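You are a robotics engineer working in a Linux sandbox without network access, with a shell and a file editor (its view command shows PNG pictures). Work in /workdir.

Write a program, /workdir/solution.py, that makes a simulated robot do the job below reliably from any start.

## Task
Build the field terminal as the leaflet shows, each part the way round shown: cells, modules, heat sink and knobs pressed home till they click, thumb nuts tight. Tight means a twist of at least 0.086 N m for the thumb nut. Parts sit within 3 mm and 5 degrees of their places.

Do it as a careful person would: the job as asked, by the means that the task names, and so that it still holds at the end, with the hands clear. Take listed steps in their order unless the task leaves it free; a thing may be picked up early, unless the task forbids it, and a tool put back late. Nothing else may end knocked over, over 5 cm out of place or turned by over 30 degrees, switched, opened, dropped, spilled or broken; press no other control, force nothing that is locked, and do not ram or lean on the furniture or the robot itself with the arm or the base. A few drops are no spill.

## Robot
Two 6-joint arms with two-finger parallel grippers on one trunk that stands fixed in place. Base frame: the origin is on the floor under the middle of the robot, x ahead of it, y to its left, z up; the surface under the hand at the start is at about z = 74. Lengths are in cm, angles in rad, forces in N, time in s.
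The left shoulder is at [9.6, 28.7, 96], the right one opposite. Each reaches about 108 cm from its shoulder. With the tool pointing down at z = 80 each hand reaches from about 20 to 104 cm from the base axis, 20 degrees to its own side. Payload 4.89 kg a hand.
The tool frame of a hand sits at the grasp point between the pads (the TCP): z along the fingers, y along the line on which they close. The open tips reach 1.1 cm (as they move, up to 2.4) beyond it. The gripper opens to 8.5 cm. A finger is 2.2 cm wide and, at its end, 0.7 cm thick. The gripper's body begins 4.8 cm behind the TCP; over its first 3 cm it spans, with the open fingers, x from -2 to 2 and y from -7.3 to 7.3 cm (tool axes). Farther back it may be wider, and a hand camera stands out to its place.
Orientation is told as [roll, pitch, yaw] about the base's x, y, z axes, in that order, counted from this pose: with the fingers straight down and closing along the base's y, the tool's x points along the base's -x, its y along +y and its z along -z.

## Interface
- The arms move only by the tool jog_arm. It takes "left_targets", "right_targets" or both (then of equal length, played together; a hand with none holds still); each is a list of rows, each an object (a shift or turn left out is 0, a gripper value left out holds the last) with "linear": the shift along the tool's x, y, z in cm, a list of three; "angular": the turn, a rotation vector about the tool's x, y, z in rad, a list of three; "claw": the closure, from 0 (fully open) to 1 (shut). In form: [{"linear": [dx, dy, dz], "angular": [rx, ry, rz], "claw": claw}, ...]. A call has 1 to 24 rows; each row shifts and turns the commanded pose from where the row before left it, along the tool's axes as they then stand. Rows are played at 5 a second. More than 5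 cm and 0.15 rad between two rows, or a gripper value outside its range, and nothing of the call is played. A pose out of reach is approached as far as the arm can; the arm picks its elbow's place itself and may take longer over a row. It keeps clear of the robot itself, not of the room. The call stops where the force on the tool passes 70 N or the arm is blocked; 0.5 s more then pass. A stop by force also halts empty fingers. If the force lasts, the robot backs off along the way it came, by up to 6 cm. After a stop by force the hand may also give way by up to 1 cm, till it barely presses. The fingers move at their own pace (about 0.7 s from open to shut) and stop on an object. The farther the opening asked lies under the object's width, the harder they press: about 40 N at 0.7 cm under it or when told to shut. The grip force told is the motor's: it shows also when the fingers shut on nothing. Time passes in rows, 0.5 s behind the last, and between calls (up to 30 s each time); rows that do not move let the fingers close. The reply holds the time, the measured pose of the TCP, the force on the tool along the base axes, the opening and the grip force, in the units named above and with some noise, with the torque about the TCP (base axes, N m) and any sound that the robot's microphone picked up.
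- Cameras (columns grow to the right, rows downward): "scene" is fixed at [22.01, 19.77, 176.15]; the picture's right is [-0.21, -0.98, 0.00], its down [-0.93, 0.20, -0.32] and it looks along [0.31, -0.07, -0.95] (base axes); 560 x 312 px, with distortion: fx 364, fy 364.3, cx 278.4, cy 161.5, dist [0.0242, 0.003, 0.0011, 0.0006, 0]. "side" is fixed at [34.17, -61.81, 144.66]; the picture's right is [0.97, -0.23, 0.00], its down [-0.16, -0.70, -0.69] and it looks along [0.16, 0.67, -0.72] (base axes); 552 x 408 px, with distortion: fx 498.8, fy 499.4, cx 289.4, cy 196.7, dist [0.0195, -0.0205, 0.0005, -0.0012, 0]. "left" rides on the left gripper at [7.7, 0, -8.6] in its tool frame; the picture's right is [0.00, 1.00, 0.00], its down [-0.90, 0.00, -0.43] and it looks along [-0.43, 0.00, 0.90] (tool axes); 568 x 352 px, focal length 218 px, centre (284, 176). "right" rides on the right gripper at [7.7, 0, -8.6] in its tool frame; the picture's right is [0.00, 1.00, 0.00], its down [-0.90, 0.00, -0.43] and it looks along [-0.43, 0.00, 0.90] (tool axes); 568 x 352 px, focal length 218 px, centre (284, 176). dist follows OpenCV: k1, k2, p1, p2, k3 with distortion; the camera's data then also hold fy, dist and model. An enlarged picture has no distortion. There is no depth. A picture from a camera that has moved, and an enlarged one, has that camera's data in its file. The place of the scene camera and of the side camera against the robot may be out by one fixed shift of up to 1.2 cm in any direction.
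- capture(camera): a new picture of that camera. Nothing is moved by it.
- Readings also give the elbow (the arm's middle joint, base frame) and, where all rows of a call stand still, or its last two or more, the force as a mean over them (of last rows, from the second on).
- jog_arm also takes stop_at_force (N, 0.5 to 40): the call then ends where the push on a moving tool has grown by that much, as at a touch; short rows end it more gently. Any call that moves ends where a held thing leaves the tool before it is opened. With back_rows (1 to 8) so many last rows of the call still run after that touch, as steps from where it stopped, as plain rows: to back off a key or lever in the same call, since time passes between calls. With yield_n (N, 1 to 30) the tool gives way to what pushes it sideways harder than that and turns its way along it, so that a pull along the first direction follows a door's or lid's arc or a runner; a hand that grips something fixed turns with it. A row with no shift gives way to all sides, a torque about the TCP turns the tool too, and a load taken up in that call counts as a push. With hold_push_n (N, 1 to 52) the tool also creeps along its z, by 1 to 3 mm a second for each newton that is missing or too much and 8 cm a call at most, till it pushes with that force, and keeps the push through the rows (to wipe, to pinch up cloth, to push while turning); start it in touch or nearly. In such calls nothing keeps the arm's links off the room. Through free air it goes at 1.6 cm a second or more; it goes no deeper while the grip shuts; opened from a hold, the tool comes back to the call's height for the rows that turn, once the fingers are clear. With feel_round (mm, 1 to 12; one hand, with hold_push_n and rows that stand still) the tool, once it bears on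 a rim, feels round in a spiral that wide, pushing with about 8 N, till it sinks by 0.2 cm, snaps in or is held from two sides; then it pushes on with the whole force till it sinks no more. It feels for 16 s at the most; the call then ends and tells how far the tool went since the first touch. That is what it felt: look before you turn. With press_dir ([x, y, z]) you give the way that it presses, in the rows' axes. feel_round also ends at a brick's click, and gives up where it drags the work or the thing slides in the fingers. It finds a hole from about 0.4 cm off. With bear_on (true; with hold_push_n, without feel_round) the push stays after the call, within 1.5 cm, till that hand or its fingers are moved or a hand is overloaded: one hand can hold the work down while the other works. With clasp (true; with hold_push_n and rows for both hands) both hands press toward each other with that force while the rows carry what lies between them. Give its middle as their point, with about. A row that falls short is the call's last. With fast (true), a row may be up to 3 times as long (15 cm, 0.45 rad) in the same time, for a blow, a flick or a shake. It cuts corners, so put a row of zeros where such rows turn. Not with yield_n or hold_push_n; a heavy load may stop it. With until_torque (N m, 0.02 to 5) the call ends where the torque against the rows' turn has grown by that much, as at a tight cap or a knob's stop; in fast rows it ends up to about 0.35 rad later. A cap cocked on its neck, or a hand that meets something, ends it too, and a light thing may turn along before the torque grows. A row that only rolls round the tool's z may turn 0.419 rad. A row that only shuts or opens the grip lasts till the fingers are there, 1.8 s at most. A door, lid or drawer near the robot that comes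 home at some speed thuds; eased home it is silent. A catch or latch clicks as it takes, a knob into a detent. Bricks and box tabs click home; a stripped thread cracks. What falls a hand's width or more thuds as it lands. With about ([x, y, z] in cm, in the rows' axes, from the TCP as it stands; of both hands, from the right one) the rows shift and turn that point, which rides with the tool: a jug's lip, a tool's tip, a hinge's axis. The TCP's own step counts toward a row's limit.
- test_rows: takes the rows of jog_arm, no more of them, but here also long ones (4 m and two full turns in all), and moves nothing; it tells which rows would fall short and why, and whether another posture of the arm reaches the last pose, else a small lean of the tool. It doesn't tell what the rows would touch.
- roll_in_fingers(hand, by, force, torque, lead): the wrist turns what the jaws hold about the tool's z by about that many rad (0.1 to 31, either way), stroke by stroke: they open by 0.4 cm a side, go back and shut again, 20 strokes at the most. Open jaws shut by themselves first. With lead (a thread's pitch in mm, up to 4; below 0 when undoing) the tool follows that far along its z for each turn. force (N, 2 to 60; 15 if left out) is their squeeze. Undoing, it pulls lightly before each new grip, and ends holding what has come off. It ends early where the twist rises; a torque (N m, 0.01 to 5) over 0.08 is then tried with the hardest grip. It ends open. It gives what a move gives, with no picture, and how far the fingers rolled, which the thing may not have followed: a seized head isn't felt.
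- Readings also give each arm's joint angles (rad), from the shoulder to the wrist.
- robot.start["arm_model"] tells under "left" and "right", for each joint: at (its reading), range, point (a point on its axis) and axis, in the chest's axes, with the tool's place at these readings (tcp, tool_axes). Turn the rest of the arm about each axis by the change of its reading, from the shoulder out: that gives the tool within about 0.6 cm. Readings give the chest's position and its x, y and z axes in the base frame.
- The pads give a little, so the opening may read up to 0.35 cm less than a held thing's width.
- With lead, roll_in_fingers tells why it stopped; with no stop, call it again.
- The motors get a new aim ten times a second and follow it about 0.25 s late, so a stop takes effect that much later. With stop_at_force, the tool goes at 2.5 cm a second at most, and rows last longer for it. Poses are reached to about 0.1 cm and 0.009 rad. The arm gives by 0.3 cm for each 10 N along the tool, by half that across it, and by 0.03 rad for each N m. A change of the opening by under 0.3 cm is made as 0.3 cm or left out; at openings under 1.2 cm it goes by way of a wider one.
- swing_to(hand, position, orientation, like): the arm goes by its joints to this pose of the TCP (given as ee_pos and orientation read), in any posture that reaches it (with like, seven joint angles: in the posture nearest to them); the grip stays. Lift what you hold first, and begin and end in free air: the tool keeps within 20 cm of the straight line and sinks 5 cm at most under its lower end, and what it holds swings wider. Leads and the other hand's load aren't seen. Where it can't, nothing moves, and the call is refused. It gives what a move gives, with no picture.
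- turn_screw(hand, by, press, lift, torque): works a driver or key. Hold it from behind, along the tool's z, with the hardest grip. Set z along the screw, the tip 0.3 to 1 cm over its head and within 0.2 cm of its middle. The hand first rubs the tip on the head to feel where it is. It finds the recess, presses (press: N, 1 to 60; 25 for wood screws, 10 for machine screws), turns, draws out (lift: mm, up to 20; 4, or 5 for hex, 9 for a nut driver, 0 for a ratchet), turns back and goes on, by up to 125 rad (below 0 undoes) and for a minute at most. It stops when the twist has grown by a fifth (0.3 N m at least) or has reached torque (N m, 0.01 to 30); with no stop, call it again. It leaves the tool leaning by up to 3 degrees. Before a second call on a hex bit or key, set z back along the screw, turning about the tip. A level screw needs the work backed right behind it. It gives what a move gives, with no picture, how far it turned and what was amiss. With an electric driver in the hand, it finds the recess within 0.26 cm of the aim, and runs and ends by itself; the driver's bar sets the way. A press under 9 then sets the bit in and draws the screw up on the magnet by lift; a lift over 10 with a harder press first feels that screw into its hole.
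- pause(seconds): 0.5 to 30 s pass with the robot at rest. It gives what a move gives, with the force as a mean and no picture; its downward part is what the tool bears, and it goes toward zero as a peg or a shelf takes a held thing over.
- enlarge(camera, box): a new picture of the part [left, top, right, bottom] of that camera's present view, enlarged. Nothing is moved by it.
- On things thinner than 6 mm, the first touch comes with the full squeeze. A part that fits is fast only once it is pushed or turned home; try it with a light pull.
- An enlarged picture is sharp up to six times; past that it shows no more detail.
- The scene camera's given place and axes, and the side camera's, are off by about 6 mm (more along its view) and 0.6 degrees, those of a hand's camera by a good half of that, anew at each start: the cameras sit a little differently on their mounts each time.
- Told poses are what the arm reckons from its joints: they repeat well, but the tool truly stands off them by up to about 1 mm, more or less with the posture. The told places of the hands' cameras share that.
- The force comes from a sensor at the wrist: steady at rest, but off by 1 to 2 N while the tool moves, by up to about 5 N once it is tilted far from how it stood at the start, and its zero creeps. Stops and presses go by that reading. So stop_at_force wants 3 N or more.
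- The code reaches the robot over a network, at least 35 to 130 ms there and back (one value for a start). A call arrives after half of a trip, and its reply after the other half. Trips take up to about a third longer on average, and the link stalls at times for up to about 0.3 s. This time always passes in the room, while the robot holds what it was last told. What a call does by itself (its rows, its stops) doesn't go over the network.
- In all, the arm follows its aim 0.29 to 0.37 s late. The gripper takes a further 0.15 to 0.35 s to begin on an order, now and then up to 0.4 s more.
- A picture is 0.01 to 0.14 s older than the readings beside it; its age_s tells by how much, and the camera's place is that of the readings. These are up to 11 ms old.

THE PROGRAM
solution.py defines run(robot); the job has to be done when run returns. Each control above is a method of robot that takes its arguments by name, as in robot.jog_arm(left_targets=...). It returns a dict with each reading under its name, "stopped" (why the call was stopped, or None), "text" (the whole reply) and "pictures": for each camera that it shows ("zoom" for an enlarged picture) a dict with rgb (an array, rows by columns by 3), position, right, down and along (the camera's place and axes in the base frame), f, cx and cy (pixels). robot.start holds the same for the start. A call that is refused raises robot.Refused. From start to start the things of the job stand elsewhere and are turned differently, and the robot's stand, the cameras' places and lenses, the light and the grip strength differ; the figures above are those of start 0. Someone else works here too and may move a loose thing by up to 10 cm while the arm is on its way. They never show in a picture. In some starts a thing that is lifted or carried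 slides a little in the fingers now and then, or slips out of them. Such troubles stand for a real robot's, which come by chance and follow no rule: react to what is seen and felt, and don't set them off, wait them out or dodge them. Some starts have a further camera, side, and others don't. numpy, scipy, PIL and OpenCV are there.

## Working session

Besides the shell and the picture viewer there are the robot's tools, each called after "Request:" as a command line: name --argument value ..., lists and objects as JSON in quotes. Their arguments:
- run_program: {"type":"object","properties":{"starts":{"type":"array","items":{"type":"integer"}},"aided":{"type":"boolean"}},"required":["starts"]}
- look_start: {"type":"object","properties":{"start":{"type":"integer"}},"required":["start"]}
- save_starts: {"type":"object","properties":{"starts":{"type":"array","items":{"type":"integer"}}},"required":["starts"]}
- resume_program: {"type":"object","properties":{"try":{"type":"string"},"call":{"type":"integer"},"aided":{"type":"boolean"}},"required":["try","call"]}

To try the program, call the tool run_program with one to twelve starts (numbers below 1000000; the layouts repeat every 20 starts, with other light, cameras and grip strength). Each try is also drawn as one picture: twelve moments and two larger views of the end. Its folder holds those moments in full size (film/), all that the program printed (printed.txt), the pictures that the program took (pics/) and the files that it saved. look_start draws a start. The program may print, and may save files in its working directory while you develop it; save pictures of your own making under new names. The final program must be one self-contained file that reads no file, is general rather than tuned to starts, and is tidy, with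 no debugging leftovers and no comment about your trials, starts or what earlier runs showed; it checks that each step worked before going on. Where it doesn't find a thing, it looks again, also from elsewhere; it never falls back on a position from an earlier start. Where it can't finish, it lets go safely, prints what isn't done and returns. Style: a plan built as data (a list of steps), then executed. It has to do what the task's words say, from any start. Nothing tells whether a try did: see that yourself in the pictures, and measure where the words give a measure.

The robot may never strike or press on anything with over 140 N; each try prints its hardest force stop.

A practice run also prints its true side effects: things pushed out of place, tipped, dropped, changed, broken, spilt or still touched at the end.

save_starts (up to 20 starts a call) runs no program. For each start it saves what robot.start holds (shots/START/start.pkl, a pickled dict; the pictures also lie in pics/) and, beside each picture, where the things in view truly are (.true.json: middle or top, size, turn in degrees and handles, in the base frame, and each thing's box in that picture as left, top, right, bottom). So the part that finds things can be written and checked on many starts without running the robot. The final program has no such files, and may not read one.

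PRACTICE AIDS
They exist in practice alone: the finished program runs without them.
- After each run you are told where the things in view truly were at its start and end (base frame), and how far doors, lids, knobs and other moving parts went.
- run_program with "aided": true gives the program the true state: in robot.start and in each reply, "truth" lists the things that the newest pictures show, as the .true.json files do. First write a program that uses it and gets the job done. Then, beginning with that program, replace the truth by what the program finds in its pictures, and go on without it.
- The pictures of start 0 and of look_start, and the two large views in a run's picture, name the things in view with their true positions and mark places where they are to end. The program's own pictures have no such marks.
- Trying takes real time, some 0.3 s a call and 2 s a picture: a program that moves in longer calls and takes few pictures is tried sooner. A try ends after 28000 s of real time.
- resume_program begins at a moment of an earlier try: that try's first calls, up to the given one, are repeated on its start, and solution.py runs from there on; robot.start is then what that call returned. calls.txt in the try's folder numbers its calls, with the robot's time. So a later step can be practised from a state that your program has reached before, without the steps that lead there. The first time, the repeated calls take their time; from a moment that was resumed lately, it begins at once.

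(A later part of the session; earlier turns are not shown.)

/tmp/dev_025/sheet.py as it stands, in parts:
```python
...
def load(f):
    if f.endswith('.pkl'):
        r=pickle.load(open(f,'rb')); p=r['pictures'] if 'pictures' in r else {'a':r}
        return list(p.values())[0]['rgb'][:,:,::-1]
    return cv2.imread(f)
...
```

Request:
run_program --starts '[100,101,102,103,104,105,106,107,108,109,110,111]'

```text
start 100: the program ran to its end; ended at 1700 s after 623 calls; force stops 0; side effects: none; picture: runs/025_start100/film.png
truly, at the start (base frame, cm): terminal case middle [58.5, 5.5, 76.6], turned -90.0 degrees; round speaker middle [46.9, -14.9, 74.6], turned -105.0 degrees; keyboard unit middle [61.6, -11.0, 74.5], turned -99.0 degrees; display unit middle [40.6, -5.3, 74.4], turned -166.0 degrees; face plate middle [60.7, 26.3, 75.5], turned -87.0 degrees; battery cell middle [52.9, -8.3, 74.9], turned -75.0 degrees; battery cell middle [41.6, 15.0, 74.9], turned 43.0 degrees; processor module middle [74.0, -7.8, 74.5], turned -110.0 degrees; heat sink middle [70.8, -25.4, 74.6], turned 144.0 degrees; radio module middle [74.1, -19.2, 74.5], turned -80.0 degrees; thumb nut middle [82.3, 31.1, 74.5], turned 59.0 degrees; thumb nut middle [43.7, 25.8, 74.5], turned -79.0 degrees; thumb nut middle [65.2, 43.3, 74.5], turned -82.0 degrees; thumb nut middle [71.3, 2.2, 74.5], turned -48.0 degrees; encoder knob middle [71.8, -1.9, 74.7], turned 62.0 degrees; encoder knob middle [72.5, 12.8, 74.7], turned -3.0 degrees
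truly, at the end (base frame, cm): terminal case middle [58.4, 5.6, 76.6], turned -90.0 degrees; round speaker middle [58.7, 5.6, 75.2], turned -172.0 degrees; keyboard unit middle [54.4, 5.6, 77.2], turned -90.0 degrees; display unit middle [62.5, 5.6, 77.1], turned -90.0 degrees; face plate middle [58.5, 5.6, 77.9], turned -90.0 degrees; battery cell middle [52.2, 5.6, 75.6], turned -90.0 degrees; battery cell middle [55.3, 5.6, 75.6], turned -90.0 degrees; processor module middle [63.2, 7.9, 75.1], turned -90.0 degrees; heat sink middle [63.2, 7.6, 76.0], turned -180.0 degrees; radio module middle [63.2, 2.8, 75.1], turned -90.0 degrees; thumb nut middle [66.2, 0.2, 78.8], turned -80.0 degrees; thumb nut middle [66.2, 11.1, 78.8], turned -139.0 degrees; thumb nut middle [50.7, 0.1, 78.8], turned -160.0 degrees; thumb nut middle [50.7, 11.0, 78.8], turned -97.0 degrees; encoder knob middle [58.4, 1.5, 79.0], turned 88.0 degrees; encoder knob middle [58.4, 9.7, 79.0], turned -36.0 degrees
Fitting the speaker: the speaker is not in the fingers as it should be.
The terminal is built.

start 101: the program ran to its end; ended at 2007 s after 509 calls; force stops 0; side effects: none; picture: runs/025_start101/film.png
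truly, at the start (base frame, cm): terminal case middle [66.6, 2.6, 76.6], turned -90.0 degrees; round speaker middle [51.9, -1.2, 74.6], turned 65.0 degrees; keyboard unit middle [75.8, -23.0, 74.5], turned -178.0 degrees; display unit middle [77.2, -9.3, 74.4], turned 175.0 degrees; face plate middle [68.5, 18.0, 75.5], turned -90.0 degrees; battery cell middle [52.1, -28.9, 74.9], turned -48.0 degrees; battery cell middle [57.9, -18.1, 74.9], turned -39.0 degrees; processor module middle [92.7, -28.9, 74.5], turned -4.0 degrees; heat sink middle [49.7, -8.3, 74.6], turned 49.0 degrees; radio module middle [80.7, 13.7, 74.5], turned -74.0 degrees; thumb nut middle [51.7, 7.8, 74.5], turned 12.0 degrees; thumb nut middle [53.9, 11.7, 74.5], turned 155.0 degrees; thumb nut middle [81.5, 20.4, 74.5], turned -87.0 degrees; thumb nut middle [68.1, 28.9, 74.5], turned 102.0 degrees; encoder knob middle [63.9, 31.5, 74.7], turned -9.0 degrees; encoder knob middle [51.7, 16.8, 74.7], turned 51.0 degrees
truly, at the end (base frame, cm): terminal case middle [66.6, 2.5, 76.6], turned -90.0 degrees; round speaker middle [51.9, -1.2, 74.6], turned 65.0 degrees; keyboard unit middle [75.8, -23.0, 74.5], turned -178.0 degrees; display unit middle [77.2, -9.3, 74.4], turned 175.0 degrees; face plate middle [68.5, 18.0, 75.5], turned -90.0 degrees; battery cell middle [52.1, -28.9, 74.9], turned -48.0 degrees; battery cell middle [57.9, -18.1, 74.9], turned -39.0 degrees; processor module middle [83.3, -32.0, 74.5], turned 147.0 degrees; heat sink middle [49.7, -8.3, 74.6], turned 49.0 degrees; radio module middle [71.4, -0.3, 75.1], turned -90.0 degrees; thumb nut middle [51.7, 7.8, 74.5], turned 12.0 degrees; thumb nut middle [53.9, 11.7, 74.5], turned 155.0 degrees; thumb nut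 middle [81.5, 20.4, 74.5], turned -87.0 degrees; thumb nut middle [68.1, 28.9, 74.5], turned 102.0 degrees; encoder knob middle [63.9, 31.5, 74.7], turned -9.0 degrees; encoder knob middle [51.7, 16.8, 74.7], turned 51.0 degrees
Fitting the processor module: the right arm was stopped: stopped in row 14 (right hand): the held thing left the tool; the commanded pose is now the measured one.
Fitting the processor module: the right arm was stopped: stopped in row 17 (right hand): the force on the tool changed by as much as was asked; the commanded pose now lies on the row's line, as far along as the tool got.
Stopped: no processor module could be picked up.
Not done: processor module, front cell, back cell, speaker, heat sink, display, keyboard, face plate, knob 1, knob 2, thumb nut 1, thumb nut 2, thumb nut 3, thumb nut 4

start 102: the program ran to its end; ended at 1624 s after 591 calls; force stops 0; side effects: none; picture: runs/025_start102/film.png
truly, at the start (base frame, cm): terminal case middle [65.4, 7.7, 76.6], turned -91.0 degrees; round speaker middle [78.4, 1.3, 74.6], turned 39.0 degrees; keyboard unit middle [57.0, -6.9, 74.5], turned -89.0 degrees; display unit middle [66.8, -8.0, 74.4], turned -66.0 degrees; face plate middle [67.0, 23.9, 75.5], turned -83.0 degrees; battery cell middle [77.5, -15.2, 74.9], turned 87.0 degrees; battery cell middle [41.8, -23.2, 74.9], turned -4.0 degrees; processor module middle [44.3, -3.7, 74.5], turned -77.0 degrees; heat sink middle [78.2, -7.0, 74.6], turned 127.0 degrees; radio module middle [75.3, -22.3, 74.5], turned 4.0 degrees; thumb nut middle [51.9, 25.0, 74.5], turned -37.0 degrees; thumb nut middle [50.4, 20.0, 74.5], turned 53.0 degrees; thumb nut middle [73.6, 34.1, 74.5], turned 93.0 degrees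; thumb nut middle [78.2, 34.1, 74.5], turned -123.0 degrees; encoder knob middle [77.8, 8.8, 74.7], turned -12.0 degrees; encoder knob middle [44.1, 10.8, 74.7], turned -141.0 degrees
truly, at the end (base frame, cm): terminal case middle [65.2, 7.8, 76.6], turned -92.0 degrees; round speaker middle [65.6, 7.8, 75.2], turned 37.0 degrees; keyboard unit middle [61.1, 7.9, 77.2], turned -92.0 degrees; display unit middle [69.3, 7.6, 77.1], turned -92.0 degrees; face plate middle [65.3, 7.8, 77.9], turned -91.0 degrees; battery cell middle [59.0, 8.0, 75.6], turned -92.0 degrees; battery cell middle [62.1, 7.9, 75.6], turned -92.0 degrees; processor module middle [70.1, 9.9, 75.1], turned -91.0 degrees; heat sink middle [70.1, 9.6, 76.0], turned 88.0 degrees; radio module middle [69.9, 4.8, 75.1], turned -91.0 degrees; thumb nut middle [72.8, 2.1, 78.8], turned -139.0 degrees; thumb nut middle [57.7, 13.5, 78.8], turned 41.0 degrees; thumb nut middle [73.2, 13.0, 78.8], turned 61.0 degrees; thumb nut middle [57.3, 2.6, 78.8], turned 178.0 degrees; encoder knob middle [65.1, 3.7, 79.0], turned -44.0 degrees; encoder knob middle [65.4, 11.9, 79.0], turned -114.0 degrees
The terminal is built.

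start 103: the program ran to its end; ended at 1775 s after 675 calls; force stops 0; side effects: none; picture: runs/025_start103/film.png
truly, at the start (base frame, cm): terminal case middle [59.1, 5.5, 76.6], turned -86.0 degrees; round speaker middle [87.2, -21.9, 74.6], turned -148.0 degrees; keyboard unit middle [57.3, -9.8, 74.5], turned -94.0 degrees; display unit middle [39.8, -8.3, 74.4], turned 67.0 degrees; face plate middle [61.2, 27.8, 75.5], turned -80.0 degrees; battery cell middle [69.1, -17.3, 74.9], turned 67.0 degrees; battery cell middle [39.5, 14.2, 74.9], turned 56.0 degrees; processor module middle [30.9, -9.0, 74.5], turned 86.0 degrees; heat sink middle [62.7, -25.5, 74.6], turned 109.0 degrees; radio module middle [42.8, -23.2, 74.5], turned 165.0 degrees; thumb nut middle [62.1, 47.0, 74.5], turned -155.0 degrees; thumb nut middle [48.5, 37.8, 74.5], turned 44.0 degrees; thumb nut middle [39.6, 28.9, 74.5], turned -20.0 degrees; thumb nut middle [73.8, 28.3, 74.5], turned 133.0 degrees; encoder knob middle [44.0, 24.3, 74.7], turned -148.0 degrees; encoder knob middle [73.5, 4.2, 74.7], turned 109.0 degrees
truly, at the end (base frame, cm): terminal case middle [59.2, 5.8, 76.6], turned -86.0 degrees; keyboard unit middle [55.1, 5.5, 77.2], turned -86.0 degrees; display unit middle [63.3, 6.0, 77.1], turned 93.0 degrees; face plate middle [59.3, 5.8, 77.9], turned -86.0 degrees; battery cell middle [56.1, 5.6, 75.6], turned -86.0 degrees; battery cell middle [53.0, 5.4, 75.6], turned -87.0 degrees; processor module middle [63.8, 8.4, 75.1], turned -87.0 degrees; heat sink middle [63.8, 8.1, 76.0], turned 93.0 degrees; radio module middle [64.1, 3.3, 75.1], turned -87.0 degrees; thumb nut middle [66.6, 11.7, 78.8], turned 133.0 degrees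; thumb nut middle [51.8, -0.1, 78.8], turned -31.0 degrees; thumb nut middle [51.1, 10.8, 78.8], turned -72.0 degrees; thumb nut middle [67.3, 0.8, 78.8], turned 108.0 degrees; encoder knob middle [58.9, 9.9, 79.0], turned -130.0 degrees; encoder knob middle [59.4, 1.7, 79.0], turned 95.0 degrees; dust brush middle [55.2, 55.5, 77.6], turned -90.0 degrees
Fitting the back cell: the right arm was stopped: stopped in row 9 (right hand): the held thing left the tool; the commanded pose is now the measured one.
Fitting the face plate: the left arm was stopped: stopped in row 8 (left hand): the held thing left the tool; the commanded pose is now the measured one.
Fitting the face plate: the left arm was stopped: stopped in row 6 (left hand): the held thing left the tool; the commanded pose is now the measured one.
The terminal is built.

start 104: the program ran to its end; ended at 1590 s after 587 calls; force stops 0; side effects: none; picture: runs/025_start104/film.png
truly, at the start (base frame, cm): terminal case middle [65.4, -8.3, 76.6], turned 88.0 degrees; round speaker middle [87.5, -34.7, 74.6], turned -90.0 degrees; keyboard unit middle [36.7, -13.8, 74.5], turned 23.0 degrees; display unit middle [57.9, -19.7, 74.4], turned 0.0 degrees; face plate middle [60.8, 11.9, 75.5], turned -90.0 degrees; battery cell middle [52.0, -45.4, 74.9], turned -81.0 degrees; battery cell middle [69.8, -21.6, 74.9], turned 43.0 degrees; processor module middle [39.2, -35.4, 74.5], turned -104.0 degrees; heat sink middle [57.4, -44.8, 74.6], turned 102.0 degrees; radio module middle [39.0, -22.9, 74.5], turned -175.0 degrees; thumb nut middle [48.5, 15.3, 74.5], turned -69.0 degrees; thumb nut middle [49.6, -3.0, 74.5], turned 52.0 degrees; thumb nut middle [57.6, 26.2,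 74.5], turned -1.0 degrees; thumb nut middle [78.7, 27.6, 74.5], turned 56.0 degrees; encoder knob middle [42.9, 13.5, 74.7], turned -104.0 degrees; encoder knob middle [73.2, 23.4, 74.7], turned 166.0 degrees
truly, at the end (base frame, cm): terminal case middle [65.4, -8.6, 76.6], turned 88.0 degrees; keyboard unit middle [69.5, -8.7, 77.2], turned 88.0 degrees; display unit middle [61.2, -8.5, 77.1], turned 88.0 degrees; face plate middle [65.4, -8.6, 77.9], turned 88.0 degrees; battery cell middle [71.6, -8.8, 75.7], turned 87.0 degrees; battery cell middle [68.5, -8.7, 75.6], turned 88.0 degrees; processor module middle [60.5, -10.7, 75.1], turned 88.0 degrees; heat sink middle [60.5, -10.4, 76.0], turned 88.0 degrees; radio module middle [60.7, -5.6, 75.1], turned 88.0 degrees; thumb nut middle [72.9, -14.3, 78.8], turned -114.0 degrees; thumb nut middle [73.3, -3.4, 78.8], turned 5.0 degrees; thumb nut middle [57.4, -13.8, 78.8], turned -180.0 degrees; thumb nut middle [57.8, -2.9, 78.8], turned -80.0 degrees; encoder knob middle [65.2, -12.7, 79.0], turned -147.0 degrees; encoder knob middle [65.5, -4.5, 79.0], turned 150.0 degrees; yellow plug middle [48.8, -60.0, 74.6], turned 90.0 degrees
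The terminal is built.

start 105: the program ran to its end; ended at 1618 s after 606 calls; force stops 0; side effects: none; picture: runs/025_start105/film.png
truly, at the start (base frame, cm): terminal case middle [64.8, 1.3, 76.6], turned -92.0 degrees; round speaker middle [68.6, -10.6, 74.6], turned 153.0 degrees; keyboard unit middle [45.0, -1.6, 74.5], turned -46.0 degrees; display unit middle [83.0, -27.3, 74.4], turned 172.0 degrees; face plate middle [62.3, 20.2, 75.5], turned -82.0 degrees; battery cell middle [67.8, -18.8, 74.9], turned -136.0 degrees; battery cell middle [48.8, -18.1, 74.9], turned 167.0 degrees; processor module middle [62.1, -33.7, 74.5], turned 14.0 degrees; heat sink middle [77.5, 14.0, 74.6], turned 20.0 degrees; radio module middle [75.1, -13.7, 74.5], turned -29.0 degrees; thumb nut middle [76.5, 21.3, 74.5], turned 133.0 degrees; thumb nut middle [73.6, 31.8, 74.5], turned -128.0 degrees; thumb nut middle [65.9, 38.7, 74.5], turned -1.0 degrees; thumb nut middle [82.5, 29.2, 74.5], turned -90.0 degrees; encoder knob middle [47.1, 8.0, 74.7], turned 100.0 degrees; encoder knob middle [41.5, 8.5, 74.7], turned -34.0 degrees
truly, at the end (base frame, cm): terminal case middle [64.8, 1.4, 76.6], turned -93.0 degrees; round speaker middle [65.1, 1.4, 75.2], turned 59.0 degrees; keyboard unit middle [60.7, 1.7, 77.2], turned -94.0 degrees; display unit middle [68.9, 1.1, 77.1], turned -93.0 degrees; face plate middle [64.8, 1.4, 77.9], turned -94.0 degrees; battery cell middle [58.6, 1.8, 75.6], turned -93.0 degrees; battery cell middle [61.7, 1.6, 75.6], turned -93.0 degrees; processor module middle [69.7, 3.4, 75.1], turned -94.0 degrees; heat sink middle [69.7, 3.1, 76.0], turned -3.0 degrees; radio module middle [69.4, -1.7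, 75.1], turned -93.0 degrees; thumb nut middle [57.4, 7.3, 78.8], turned 94.0 degrees; thumb nut middle [72.8, 6.4, 78.8], turned -158.0 degrees; thumb nut middle [56.7, -3.5, 78.8], turned -33.0 degrees; thumb nut middle [72.2, -4.5, 78.8], turned -124.0 degrees; encoder knob middle [64.5, -2.7, 79.0], turned 69.0 degrees; encoder knob middle [65.0, 5.5, 79.0], turned -40.0 degrees
The terminal is built.

start 106: the program ran to its end; ended at 2042 s after 796 calls; force stops 0; side effects: none; picture: runs/025_start106/film.png
truly, at the start (base frame, cm): terminal case middle [56.5, 1.7, 76.6], turned -84.0 degrees; round speaker middle [47.0, -36.2, 74.6], turned -1.0 degrees; keyboard unit middle [35.5, -14.0, 74.5], turned 81.0 degrees; display unit middle [58.3, -15.5, 74.4], turned 26.0 degrees; face plate middle [62.4, 18.7, 75.5], turned -100.0 degrees; battery cell middle [73.0, -5.5, 74.9], turned 179.0 degrees; battery cell middle [48.8, -17.0, 74.9], turned -100.0 degrees; processor module middle [65.8, -24.8, 74.5], turned 16.0 degrees; heat sink middle [70.7, -10.8, 74.6], turned -35.0 degrees; radio module middle [69.3, -19.2, 74.5], turned 102.0 degrees; thumb nut middle [78.0, 30.6, 74.5], turned 107.0 degrees; thumb nut middle [75.0, 6.9, 74.5], turned -170.0 degrees; thumb nut middle [55.6, 34.1, 74.5], turned -59.0 degrees; thumb nut middle [76.3, 0.5, 74.5], turned -171.0 degrees; encoder knob middle [49.0, 14.1, 74.7], turned 24.0 degrees; encoder knob middle [42.1, 26.9, 74.7], turned -127.0 degrees
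truly, at the end (base frame, cm): terminal case middle [56.6, 1.8, 76.6], turned -84.0 degrees; round speaker middle [56.9, 1.9, 75.2], turned 20.0 degrees; keyboard unit middle [52.5, 1.5, 77.2], turned -84.0 degrees; display unit middle [60.7, 2.3, 77.1], turned -84.0 degrees; face plate middle [56.6, 1.9, 77.9], turned -84.0 degrees; battery cell middle [50.4, 1.2, 75.6], turned -84.0 degrees; battery cell middle [53.5, 1.5, 75.6], turned -84.0 degrees; processor module middle [61.1, 4.6, 75.1], turned -84.0 degrees; heat sink middle [61.2, 4.3, 76.0], turned 6.0 degrees; radio module middle [61.6, -0.5, 75.1], turned -84.0 degrees; thumb nut middle [63.8, 8.0, 78.8], turned 87.0 degrees; thumb nut middle [64.8, -2.8, 78.8], turned 143.0 degrees; thumb nut middle [49.4, -4.4, 78.8], turned -164.0 degrees; thumb nut middle [48.3, 6.5, 78.8], turned 145.0 degrees; encoder knob middle [56.2, 5.9, 79.0], turned 76.0 degrees; encoder knob middle [57.0, -2.2, 79.0], turned -145.0 degrees
Fitting the display: the right arm was stopped: stopped in row 13 (right hand): the held thing left the tool; the commanded pose is now the measured one.
Fitting the face plate: the left arm was stopped: stopped in row 6 (left hand): the held thing left the tool; the commanded pose is now the measured one.
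The terminal is built.

start 107: the program ran to its end; ended at 1679 s after 631 calls; force stops 0; side effects: none; picture: runs/025_start107/film.png
truly, at the start (base frame, cm): terminal case middle [61.8, 7.6, 76.6], turned -88.0 degrees; round speaker middle [37.6, -20.8, 74.6], turned 147.0 degrees; keyboard unit middle [46.0, 1.0, 74.5], turned 74.0 degrees; display unit middle [70.7, -12.8, 74.4], turned -95.0 degrees; face plate middle [63.8, 23.0, 75.5], turned -88.0 degrees; battery cell middle [56.5, -16.0, 74.9], turned -25.0 degrees; battery cell middle [45.0, -13.7, 74.9], turned -150.0 degrees; processor module middle [84.9, -22.3, 74.5], turned 52.0 degrees; heat sink middle [69.9, -23.6, 74.6], turned -45.0 degrees; radio module middle [62.8, -6.5, 74.5], turned -157.0 degrees; thumb nut middle [57.4, 32.7, 74.5], turned 57.0 degrees; thumb nut middle [88.9, 31.0, 74.5], turned -175.0 degrees; thumb nut middle [74.4, -2.9, 74.5], turned -79.0 degrees; thumb nut middle [51.0, 26.9, 74.5], turned -37.0 degrees; encoder knob middle [76.4, 19.0, 74.7], turned -131.0 degrees; encoder knob middle [42.7, 16.1, 74.7], turned -13.0 degrees
truly, at the end (base frame, cm): terminal case middle [61.7, 7.7, 76.6], turned -87.0 degrees; round speaker middle [62.0, 7.7, 75.2], turned 134.0 degrees; keyboard unit middle [57.7, 7.5, 77.2], turned -87.0 degrees; display unit middle [65.9, 7.9, 77.1], turned -87.0 degrees; face plate middle [61.8, 7.7, 77.9], turned -87.0 degrees; battery cell middle [55.5, 7.4, 75.6], turned -88.0 degrees; battery cell middle [58.6, 7.5, 75.6], turned -88.0 degrees; processor module middle [66.4, 10.2, 75.1], turned -87.0 degrees; heat sink middle [66.4, 9.9, 76.0], turned 3.0 degrees; radio module middle [66.7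, 5.1, 75.1], turned -87.0 degrees; thumb nut middle [69.2, 13.4, 78.8], turned 12.0 degrees; thumb nut middle [54.2, 1.9, 78.8], turned 147.0 degrees; thumb nut middle [69.7, 2.5, 78.8], turned -112.0 degrees; thumb nut middle [53.8, 12.8, 78.8], turned -80.0 degrees; encoder knob middle [61.9, 3.6, 79.0], turned -158.0 degrees; encoder knob middle [61.6, 11.7, 79.0], turned -25.0 degrees
The terminal is built.

start 108: the program ran to its end; ended at 1672 s after 602 calls; force stops 0; side effects: none; picture: runs/025_start108/film.png
truly, at the start (base frame, cm): terminal case middle [63.5, -4.5, 76.6], turned -90.0 degrees; round speaker middle [66.7, -32.6, 74.6], turned -56.0 degrees; keyboard unit middle [44.0, -8.3, 74.5], turned -154.0 degrees; display unit middle [62.9, -21.1, 74.4], turned -108.0 degrees; face plate middle [71.7, 14.7, 75.5], turned -91.0 degrees; battery cell middle [42.7, -33.0, 74.9], turned 138.0 degrees; battery cell middle [77.8, -30.8, 74.9], turned -148.0 degrees; processor module middle [63.4, -40.4, 74.5], turned -134.0 degrees; heat sink middle [42.5, -20.7, 74.6], turned -54.0 degrees; radio module middle [88.3, -30.2, 74.5], turned 92.0 degrees; thumb nut middle [53.0, 19.2, 74.5], turned 67.0 degrees; thumb nut middle [60.3, 28.5, 74.5], turned 65.0 degrees; thumb nut middle [79.0, 1.0, 74.5], turned -71.0 degrees; thumb nut middle [45.0, 9.3, 74.5], turned 101.0 degrees; encoder knob middle [75.8, -12.8, 74.7], turned 31.0 degrees; encoder knob middle [72.5, -21.9, 74.7], turned -15.0 degrees
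truly, at the end (base frame, cm): terminal case middle [63.2, -4.4, 76.6], turned -91.0 degrees; keyboard unit middle [59.1, -4.3, 77.2], turned -91.0 degrees; display unit middle [67.3, -4.5, 77.1], turned -91.0 degrees; face plate middle [63.2, -4.3, 77.9], turned -91.0 degrees; battery cell middle [60.1, -4.3, 75.6], turned -91.0 degrees; battery cell middle [57.0, -4.3, 75.6], turned -91.0 degrees; processor module middle [68.0, -2.1, 75.1], turned -91.0 degrees; heat sink middle [68.0, -2.4, 76.0], turned -91.0 degrees; thumb nut middle [55.5, 1.2, 78.8], turned -137.0 degrees; thumb nut middle [71.0, 1.0, 78.8], turned 53.0 degrees; thumb nut middle [70.8, -9.9, 78.8], turned -66.0 degrees; thumb nut middle [55.3, -9.7, 78.8], turned 60.0 degrees; encoder knob middle [63.2, -0.3, 79.0], turned 91.0 degrees; encoder knob middle [63.1, -8.5, 79.0], turned 12.0 degrees; yellow plug middle [53.8, -55.0, 74.6], turned 90.0 degrees; dust brush middle [60.2, 45.5, 77.6], turned -90.0 degrees
The terminal is built.

start 109: the program ran to its end; ended at 1606 s after 601 calls; force stops 0; side effects: none; picture: runs/025_start109/film.png
truly, at the start (base frame, cm): terminal case middle [64.1, 5.6, 76.6], turned -90.0 degrees; round speaker middle [78.2, 1.4, 74.6], turned -66.0 degrees; keyboard unit middle [46.1, 6.3, 74.5], turned 47.0 degrees; display unit middle [72.2, -10.9, 74.4], turned 80.0 degrees; face plate middle [62.2, 20.8, 75.5], turned -88.0 degrees; battery cell middle [61.9, -9.2, 74.9], turned -122.0 degrees; battery cell middle [35.7, -8.0, 74.9], turned 58.0 degrees; processor module middle [76.3, -20.9, 74.5], turned 150.0 degrees; heat sink middle [86.4, -24.4, 74.6], turned -26.0 degrees; radio module middle [66.7, -26.3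, 74.5], turned 8.0 degrees; thumb nut middle [48.0, 32.2, 74.5], turned 40.0 degrees; thumb nut middle [61.8, 36.4, 74.5], turned -58.0 degrees; thumb nut middle [36.9, 22.7, 74.5], turned 119.0 degrees; thumb nut middle [68.8, 41.6, 74.5], turned -88.0 degrees; encoder knob middle [76.2, 14.2, 74.7], turned 35.0 degrees; encoder knob middle [78.5, -8.4, 74.7], turned 174.0 degrees
truly, at the end (base frame, cm): terminal case middle [64.0, 5.8, 76.6], turned -90.0 degrees; round speaker middle [64.3, 5.8, 75.2], turned -66.0 degrees; keyboard unit middle [59.9, 5.7, 77.2], turned -90.0 degrees; display unit middle [68.1, 5.7, 77.1], turned 90.0 degrees; face plate middle [64.1, 5.7, 77.9], turned -90.0 degrees; battery cell middle [60.9, 5.7, 75.6], turned -90.0 degrees; battery cell middle [57.8, 5.7, 75.6], turned -90.0 degrees; processor module middle [68.8, 8.1, 75.1], turned -90.0 degrees; radio module middle [68.8, 3.0, 75.1], turned -90.0 degrees; thumb nut middle [71.8, 0.3, 78.8], turned -16.0 degrees; thumb nut middle [56.3, 11.2, 78.8], turned -121.0 degrees; thumb nut middle [56.3, 0.3, 78.8], turned 75.0 degrees; thumb nut middle [71.8, 11.2, 78.8], turned -137.0 degrees; encoder knob middle [64.0, 1.7, 79.0], turned -25.0 degrees; encoder knob middle [64.0, 9.9, 79.0], turned -157.0 degrees; yellow plug middle [53.8, -45.0, 74.6], turned 90.0 degrees
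The terminal is built.

start 110: the program ran to its end; ended at 1613 s after 607 calls; force stops 0; side effects: none; picture: runs/025_start110/film.png
truly, at the start (base frame, cm): terminal case middle [63.5, -4.5, 76.6], turned -90.0 degrees; round speaker middle [78.5, 7.8, 74.6], turned 71.0 degrees; keyboard unit middle [47.1, -18.3, 74.5], turned 147.0 degrees; display unit middle [62.6, -20.5, 74.4], turned -157.0 degrees; face plate middle [63.0, 13.5, 75.5], turned -69.0 degrees; battery cell middle [76.0, -32.7, 74.9], turned -58.0 degrees; battery cell middle [59.8, -39.5, 74.9], turned -156.0 degrees; processor module middle [43.8, -31.6, 74.5], turned -130.0 degrees; heat sink middle [75.2, -19.8, 74.6], turned -75.0 degrees; radio module middle [90.7, -32.1, 74.5], turned 158.0 degrees; thumb nut middle [49.8, 24.5, 74.5], turned -147.0 degrees; thumb nut middle [72.3, 29.8, 74.5], turned -36.0 degrees; thumb nut middle [41.9, 19.9, 74.5], turned 26.0 degrees; thumb nut middle [85.7, 24.6, 74.5], turned -153.0 degrees; encoder knob middle [44.4, 6.6, 74.7], turned 82.0 degrees; encoder knob middle [78.6, -10.3, 74.7], turned -94.0 degrees
truly, at the end (base frame, cm): terminal case middle [63.4, -4.3, 76.6], turned -90.0 degrees; round speaker middle [63.8, -4.3, 75.2], turned 70.0 degrees; keyboard unit middle [59.3, -4.3, 77.2], turned -90.0 degrees; display unit middle [67.5, -4.3, 77.1], turned -90.0 degrees; face plate middle [63.5, -4.2, 77.9], turned -90.0 degrees; battery cell middle [60.3, -4.3, 75.6], turned -90.0 degrees; processor module middle [68.2, -2.0, 75.1], turned -90.0 degrees; heat sink middle [68.2, -2.3, 76.0], turned -90.0 degrees; radio module middle [68.2, -7.1, 75.1], turned -90.0 degrees; thumb nut middle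 [71.2, 1.1, 78.8], turned 151.0 degrees; thumb nut middle [55.7, 1.2, 78.8], turned -87.0 degrees; thumb nut middle [55.7, -9.7, 78.8], turned -30.0 degrees; thumb nut middle [71.2, -9.8, 78.8], turned -112.0 degrees; encoder knob middle [63.4, -0.2, 79.0], turned 82.0 degrees; encoder knob middle [63.4, -8.4, 79.0], turned -65.0 degrees; yellow plug middle [53.8, -55.0, 74.6], turned 90.0 degrees
The terminal is built.

start 111: the program ran to its end; ended at 1602 s after 608 calls; force stops 0; side effects: none; picture: runs/025_start111/film.png
truly, at the start (base frame, cm): terminal case middle [54.9, -3.1, 76.6], turned 92.0 degrees; round speaker middle [79.4, -25.1, 74.6], turned 176.0 degrees; keyboard unit middle [53.7, -19.5, 74.5], turned -85.0 degrees; display unit middle [35.6, -20.5, 74.4], turned 75.0 degrees; face plate middle [61.8, 13.5, 75.5], turned -97.0 degrees; battery cell middle [46.8, -16.4, 74.9], turned 92.0 degrees; battery cell middle [70.5, -17.3, 74.9], turned -67.0 degrees; processor module middle [73.4, -27.5, 74.5], turned -148.0 degrees; heat sink middle [78.9, -9.7, 74.6], turned 30.0 degrees; radio module middle [78.5, -15.9, 74.5], turned 47.0 degrees; thumb nut middle [43.9, 7.1, 74.5], turned 61.0 degrees; thumb nut middle [70.0, 37.1, 74.5], turned -87.0 degrees; thumb nut middle [73.0, -5.0, 74.5], turned 88.0 degrees; thumb nut middle [56.6, 25.4, 74.5], turned 6.0 degrees; encoder knob middle [76.9, 12.6, 74.7], turned -93.0 degrees; encoder knob middle [60.6, 25.1, 74.7], turned 179.0 degrees
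truly, at the end (base frame, cm): terminal case middle [54.7, -2.9, 76.6], turned 93.0 degrees; round speaker middle [54.4, -2.9, 75.2], turned 178.0 degrees; keyboard unit middle [58.8, -2.7, 77.2], turned 93.0 degrees; display unit middle [50.6, -3.2, 77.1], turned 93.0 degrees; face plate middle [54.7, -3.0, 77.9], turned 93.0 degrees; battery cell middle [57.8, -2.8, 75.6], turned 93.0 degrees; battery cell middle [60.9, -2.7, 75.6], turned 93.0 degrees; processor module middle [50.0, -5.5, 75.1], turned 92.0 degrees; heat sink middle [50.0, -5.2, 76.0], turned 3.0 degrees; radio module middle [49.8, -0.4, 75.1], turned 93.0 degrees; thumb nut middle [62.2, 2.9, 78.8], turned 53.0 degrees; thumb nut middle [47.2, -8.7, 78.8], turned -171.0 degrees; thumb nut middle [62.7, -8.0, 78.8], turned 59.0 degrees; thumb nut middle [46.7, 2.1, 78.8], turned -48.0 degrees; encoder knob middle [54.5, 1.2, 79.0], turned -124.0 degrees; encoder knob middle [54.9, -7.0, 79.0], turned 151.0 degrees
The terminal is built.
```

View /workdir/runs/025_start101/film.png

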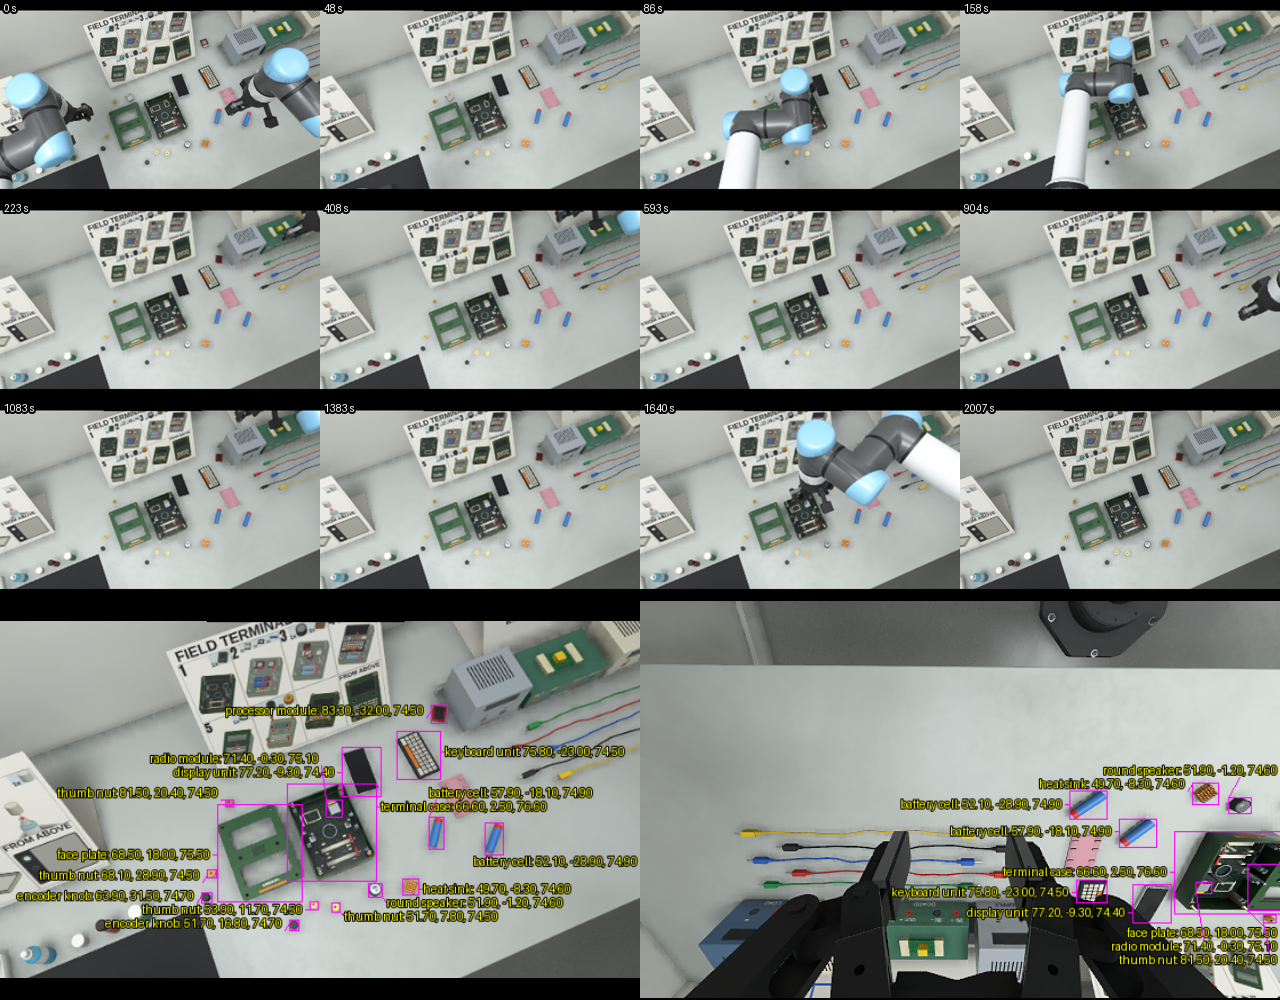

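```bash
cd /workdir; ls runs/025_start101; ls runs/025_start101/pics | wc -l; sed -n 112,200p runs/025_start101/calls.txt | cut -c1-130; cat /tmp/pp.py
```

```text
calls.txt
film
film.png
pics
printed.txt
solution.py
462
112 183.1 s enlarge
113 183.3 s enlarge
114 185.6 s jog_arm
115 185.7 s enlarge
116 190.3 s jog_arm
117 194.9 s jog_arm
118 194.9 s capture
119 195.1 s enlarge
120 196.6 s jog_arm
121 200.5 s jog_arm
122 203.0 s jog_arm
123 203.1 s enlarge
124 205.1 s jog_arm
125 205.1 s enlarge
126 208.0 s jog_arm
127 211.4 s jog_arm
128 215.6 s jog_arm
129 215.7 s enlarge
130 217.2 s jog_arm
131 217.2 s enlarge
132 219.8 s jog_arm
133 219.8 s enlarge
134 222.6 s jog_arm
135 222.6 s enlarge
136 234.1 s jog_arm
137 238.2 s jog_arm
138 240.7 s jog_arm
139 241.0 s enlarge
140 243.7 s jog_arm
141 248.3 s jog_arm
142 248.3 s enlarge
143 250.9 s jog_arm
144 250.9 s enlarge
145 253.5 s jog_arm
146 253.5 s enlarge
147 273.4 s jog_arm
148 283.8 s jog_arm
149 283.9 s enlarge
150 291.0 s jog_arm
151 291.1 s enlarge
152 299.6 s jog_arm
153 299.6 s enlarge
154 320.6 s jog_arm
155 324.8 s jog_arm
156 327.1 s jog_arm
157 327.2 s enlarge
158 329.3 s jog_arm
159 331.5 s jog_arm
160 334.2 s jog_arm
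161 346.0 s jog_arm
162 346.0 s enlarge
163 353.2 s jog_arm
164 353.2 s enlarge
165 361.7 s jog_arm
166 361.7 s enlarge
167 382.6 s jog_arm
168 386.8 s jog_arm
169 389.2 s jog_arm
170 389.2 s enlarge
171 391.2 s jog_arm
172 393.1 s jog_arm
173 395.6 s jog_arm
174 407.6 s jog_arm
175 407.6 s enlarge
176 414.7 s jog_arm
177 414.8 s enlarge
178 423.1 s jog_arm
179 423.2 s enlarge
180 437.7 s jog_arm
181 437.7 s enlarge
182 440.7 s jog_arm
183 440.8 s enlarge
184 447.9 s jog_arm
185 448.0 s enlarge
186 456.3 s jog_arm
187 456.6 s enlarge
188 469.1 s jog_arm
189 469.2 s enlarge
190 484.4 s jog_arm
191 489.0 s jog_arm
192 489.0 s enlarge
193 493.8 s jog_arm
194 522.4 s jog_arm
195 522.4 s enlarge
196 542.3 s jog_arm
197 542.4 s enlarge
198 559.1 s jog_arm
199 559.1 s enlarge
200 568.4 s jog_arm
import sys,glob,cv2,numpy as np,json
run=sys.argv[1]; ims=[]
for n in sys.argv[2:]:
    f=sorted(glob.glob(f'/workdir/runs/{run}/pics/{int(n):03d}_*.png'))[0]; im=cv2.resize(cv2.imread(f),(568,352)); cv2.putText(im,n,(5,20),0,.7,(0,255,255),2); ims.append(im)
if len(ims)%2: ims.append(ims[0]*0)
cv2.imwrite('/tmp/a.jpg',np.vstack([np.hstack(ims[i:i+2]) for i in range(0,len(ims),2)]))
```

```bash
cd /workdir && ls runs/025_start101/pics | sed -n '125,160p' | grep png | tr '\n' ' '; python3 - <<'E'
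import glob,json,numpy as np
for f in sorted(glob.glob('/workdir/runs/025_start101/pics/*.json'))[60:125]:
    d=json.load(open(f)); p=np.array(d['position']); a=np.array(d['along']); q=p+a*(74.5-p[2])/a[2]
    print(f.split('/')[-1][:8],p.round(0),q[:2].round(0),round(d['f']),end=' | ')
E
```

```text
168_zoom.png 171_zoom.png 174_zoom.png 176_zoom.png 180_zoom.png 183_zoom.png 185_zoom.png 190_zoom.png 196_zoom.png 198_zoom.png 200_zoom.png 205_zoom.png 211_zoom.png 213_zoom.png 215_zoom.png 218_zoom.png 220_zoom.png 222_zoom.png 160_zoom [ 57. -22. 116.] [ 91. -23.] 1302 | 162_zoom [ 57. -40. 116.] [ 91. -40.] 1305 | 168_zoom [ 82. -32.  88.] [ 81. -33.] 776 | 171_zoom [ 69. -31. 116.] [103. -31.] 1113 | 174_zoom [ 57. -22. 116.] [ 91. -22.] 1302 | 176_zoom [ 57. -40. 116.] [ 91. -40.] 1302 | 180_zoom [ 69. -31. 116.] [103. -31.] 1113 | 183_zoom [ 57. -22. 116.] [ 91. -23.] 1302 | 185_zoom [ 57. -40. 116.] [ 91. -40.] 1302 | 190_zoom [ 80. -35.  88.] [ 81. -33.] 746 | 196_zoom [ 69. -31. 116.] [103. -31.] 1107 | 198_zoom [ 57. -22. 116.] [ 91. -22.] 1302 | 200_zoom [ 57. -40. 116.] [ 91. -40.] 1302 | 205_zoom [ 81. -28.  88.] [ 81. -35.] 775 | 211_zoom [ 69. -31. 116.] [104. -31.] 1107 | 213_zoom [ 57. -22. 116.] [ 92. -22.] 1302 | 215_zoom [ 57. -40. 116.] [ 92. -40.] 1302 | 218_zoom [ 69. -28. 116.] [ 97. -28.] 364 | 220_zoom [ 69. -32. 116.] [104. -32.] 1113 | 222_zoom [ 57. -23. 116.] [ 92. -23.] 1302 | 224_zoom [ 57. -41. 116.] [ 92. -41.] 1305 | 227_zoom [ 58. -28. 116.] [ 75. -28.] 364 | 230_zoom [ 67.   3. 104.] [78.  2.] 364 | 235_zoom [ 69.   5. 116.] [97.  5.] 364 | 237_zoom [ 38. -28. 116.] [ 55. -28.] 364 | 240_zoom [ 58.   5. 116.] [75.  5.] 364 | 242_zoom [ 38.   5. 116.] [55.  5.] 364 | 246_zoom [ 69.  38. 116.] [97. 38.] 364 | 248_zoom [ 58.  38. 116.]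 [75. 38.] 364 | 250_zoom [ 38.  38. 116.] [55. 38.] 364 | 253_zoom [ 69. -46. 116.] [ 86. -46.] 1050 | 256_zoom [ 57. -37. 116.] [ 74. -37.] 1252 | 258_zoom [ 57. -55. 116.] [ 74. -55.] 1252 | 260_zoom [ 68. -53. 116.] [ 85. -53.] 1052 | 262_zoom [ 56. -44. 116.] [ 73. -44.] 1259 | 265_zoom [ 56. -62. 116.] [ 73. -62.] 1259 | 267_zoom [ 51. -10. 116.] [ 68. -10.] 1050 | 270_zoom [ 39.  -1. 116.] [56. -1.] 1252 | 272_zoom [ 40. -19. 116.] [ 56. -19.] 1252 | 274_zoom [ 63. -23. 116.] [ 80. -23.] 1050 | 276_zoom [ 51. -14. 116.] [ 68. -14.] 1259 | 279_zoom [ 51. -32. 116.] [ 68. -32.] 1252 | 281_zoom [ 48. -10. 116.] [ 65. -10.] 1050 | 283_zoom [ 36.  -1. 116.] [53. -1.] 1252 | 285_zoom [ 36. -19. 116.] [ 53. -19.] 1252 | 288_zoom [ 69. -51. 116.] [ 86. -51.] 1052 | 290_zoom [ 57. -42. 116.] [ 74. -42.] 1252 | 292_zoom [ 57. -60. 116.] [ 74. -60.] 1259 | 294_zoom [ 67. -27. 116.] [ 84. -27.] 1050 | 297_zoom [ 55. -18. 116.] [ 72. -18.] 1252 | 299_zoom [ 55. -36. 116.] [ 72. -36.] 1259 | 301_zoom [ 62. -50. 116.] [ 79. -50.] 1052 | 303_zoom [ 50. -41. 116.] [ 67. -41.] 1252 | 305_zoom [ 50. -59. 116.] [ 67. -59.] 1259 | 308_zoom [ 38. -28. 116.] [ 55. -28.] 364 | 310_zoom [ 34. -26. 116.] [ 51. -26.] 364 | 312_zoom [ 36. -31. 116.] [ 53. -31.] 364 | 314_zoom [ 58. -28. 116.] [ 75. -28.] 364 | 316_zoom [ 54. -26. 116.] [ 71. -26.] 364 | 318_zoom [ 56. -31. 116.] [ 73. -31.] 364 | 320_zoom [ 69. -28. 116.] [ 97. -28.] 364 | 322_zoom [ 65. -26. 116.] [ 93. -26.] 364 | 324_zoom [ 67. -31. 116.] [ 95. -31.] 364 | 327_zoom [ 69.   5. 116.] [97.  5.] 364 | 329_zoom [ 65.   7. 116.] [93.  7.] 364 | 
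```

```bash
cd /workdir && ls runs/025_start101/pics | grep png | sed -n '50,64p' | tr '\n' ' '; python3 /tmp/pp.py 025_start101 158 160 162 168 190 205 2>&1 | tail -1
```

```text
123_zoom.png 124_zoom.png 136_zoom.png 137_zoom.png 139_zoom.png 143_right.png 144_zoom.png 149_zoom.png 151_zoom.png 156_zoom.png 158_zoom.png 160_zoom.png 162_zoom.png 168_zoom.png 171_zoom.png 
```

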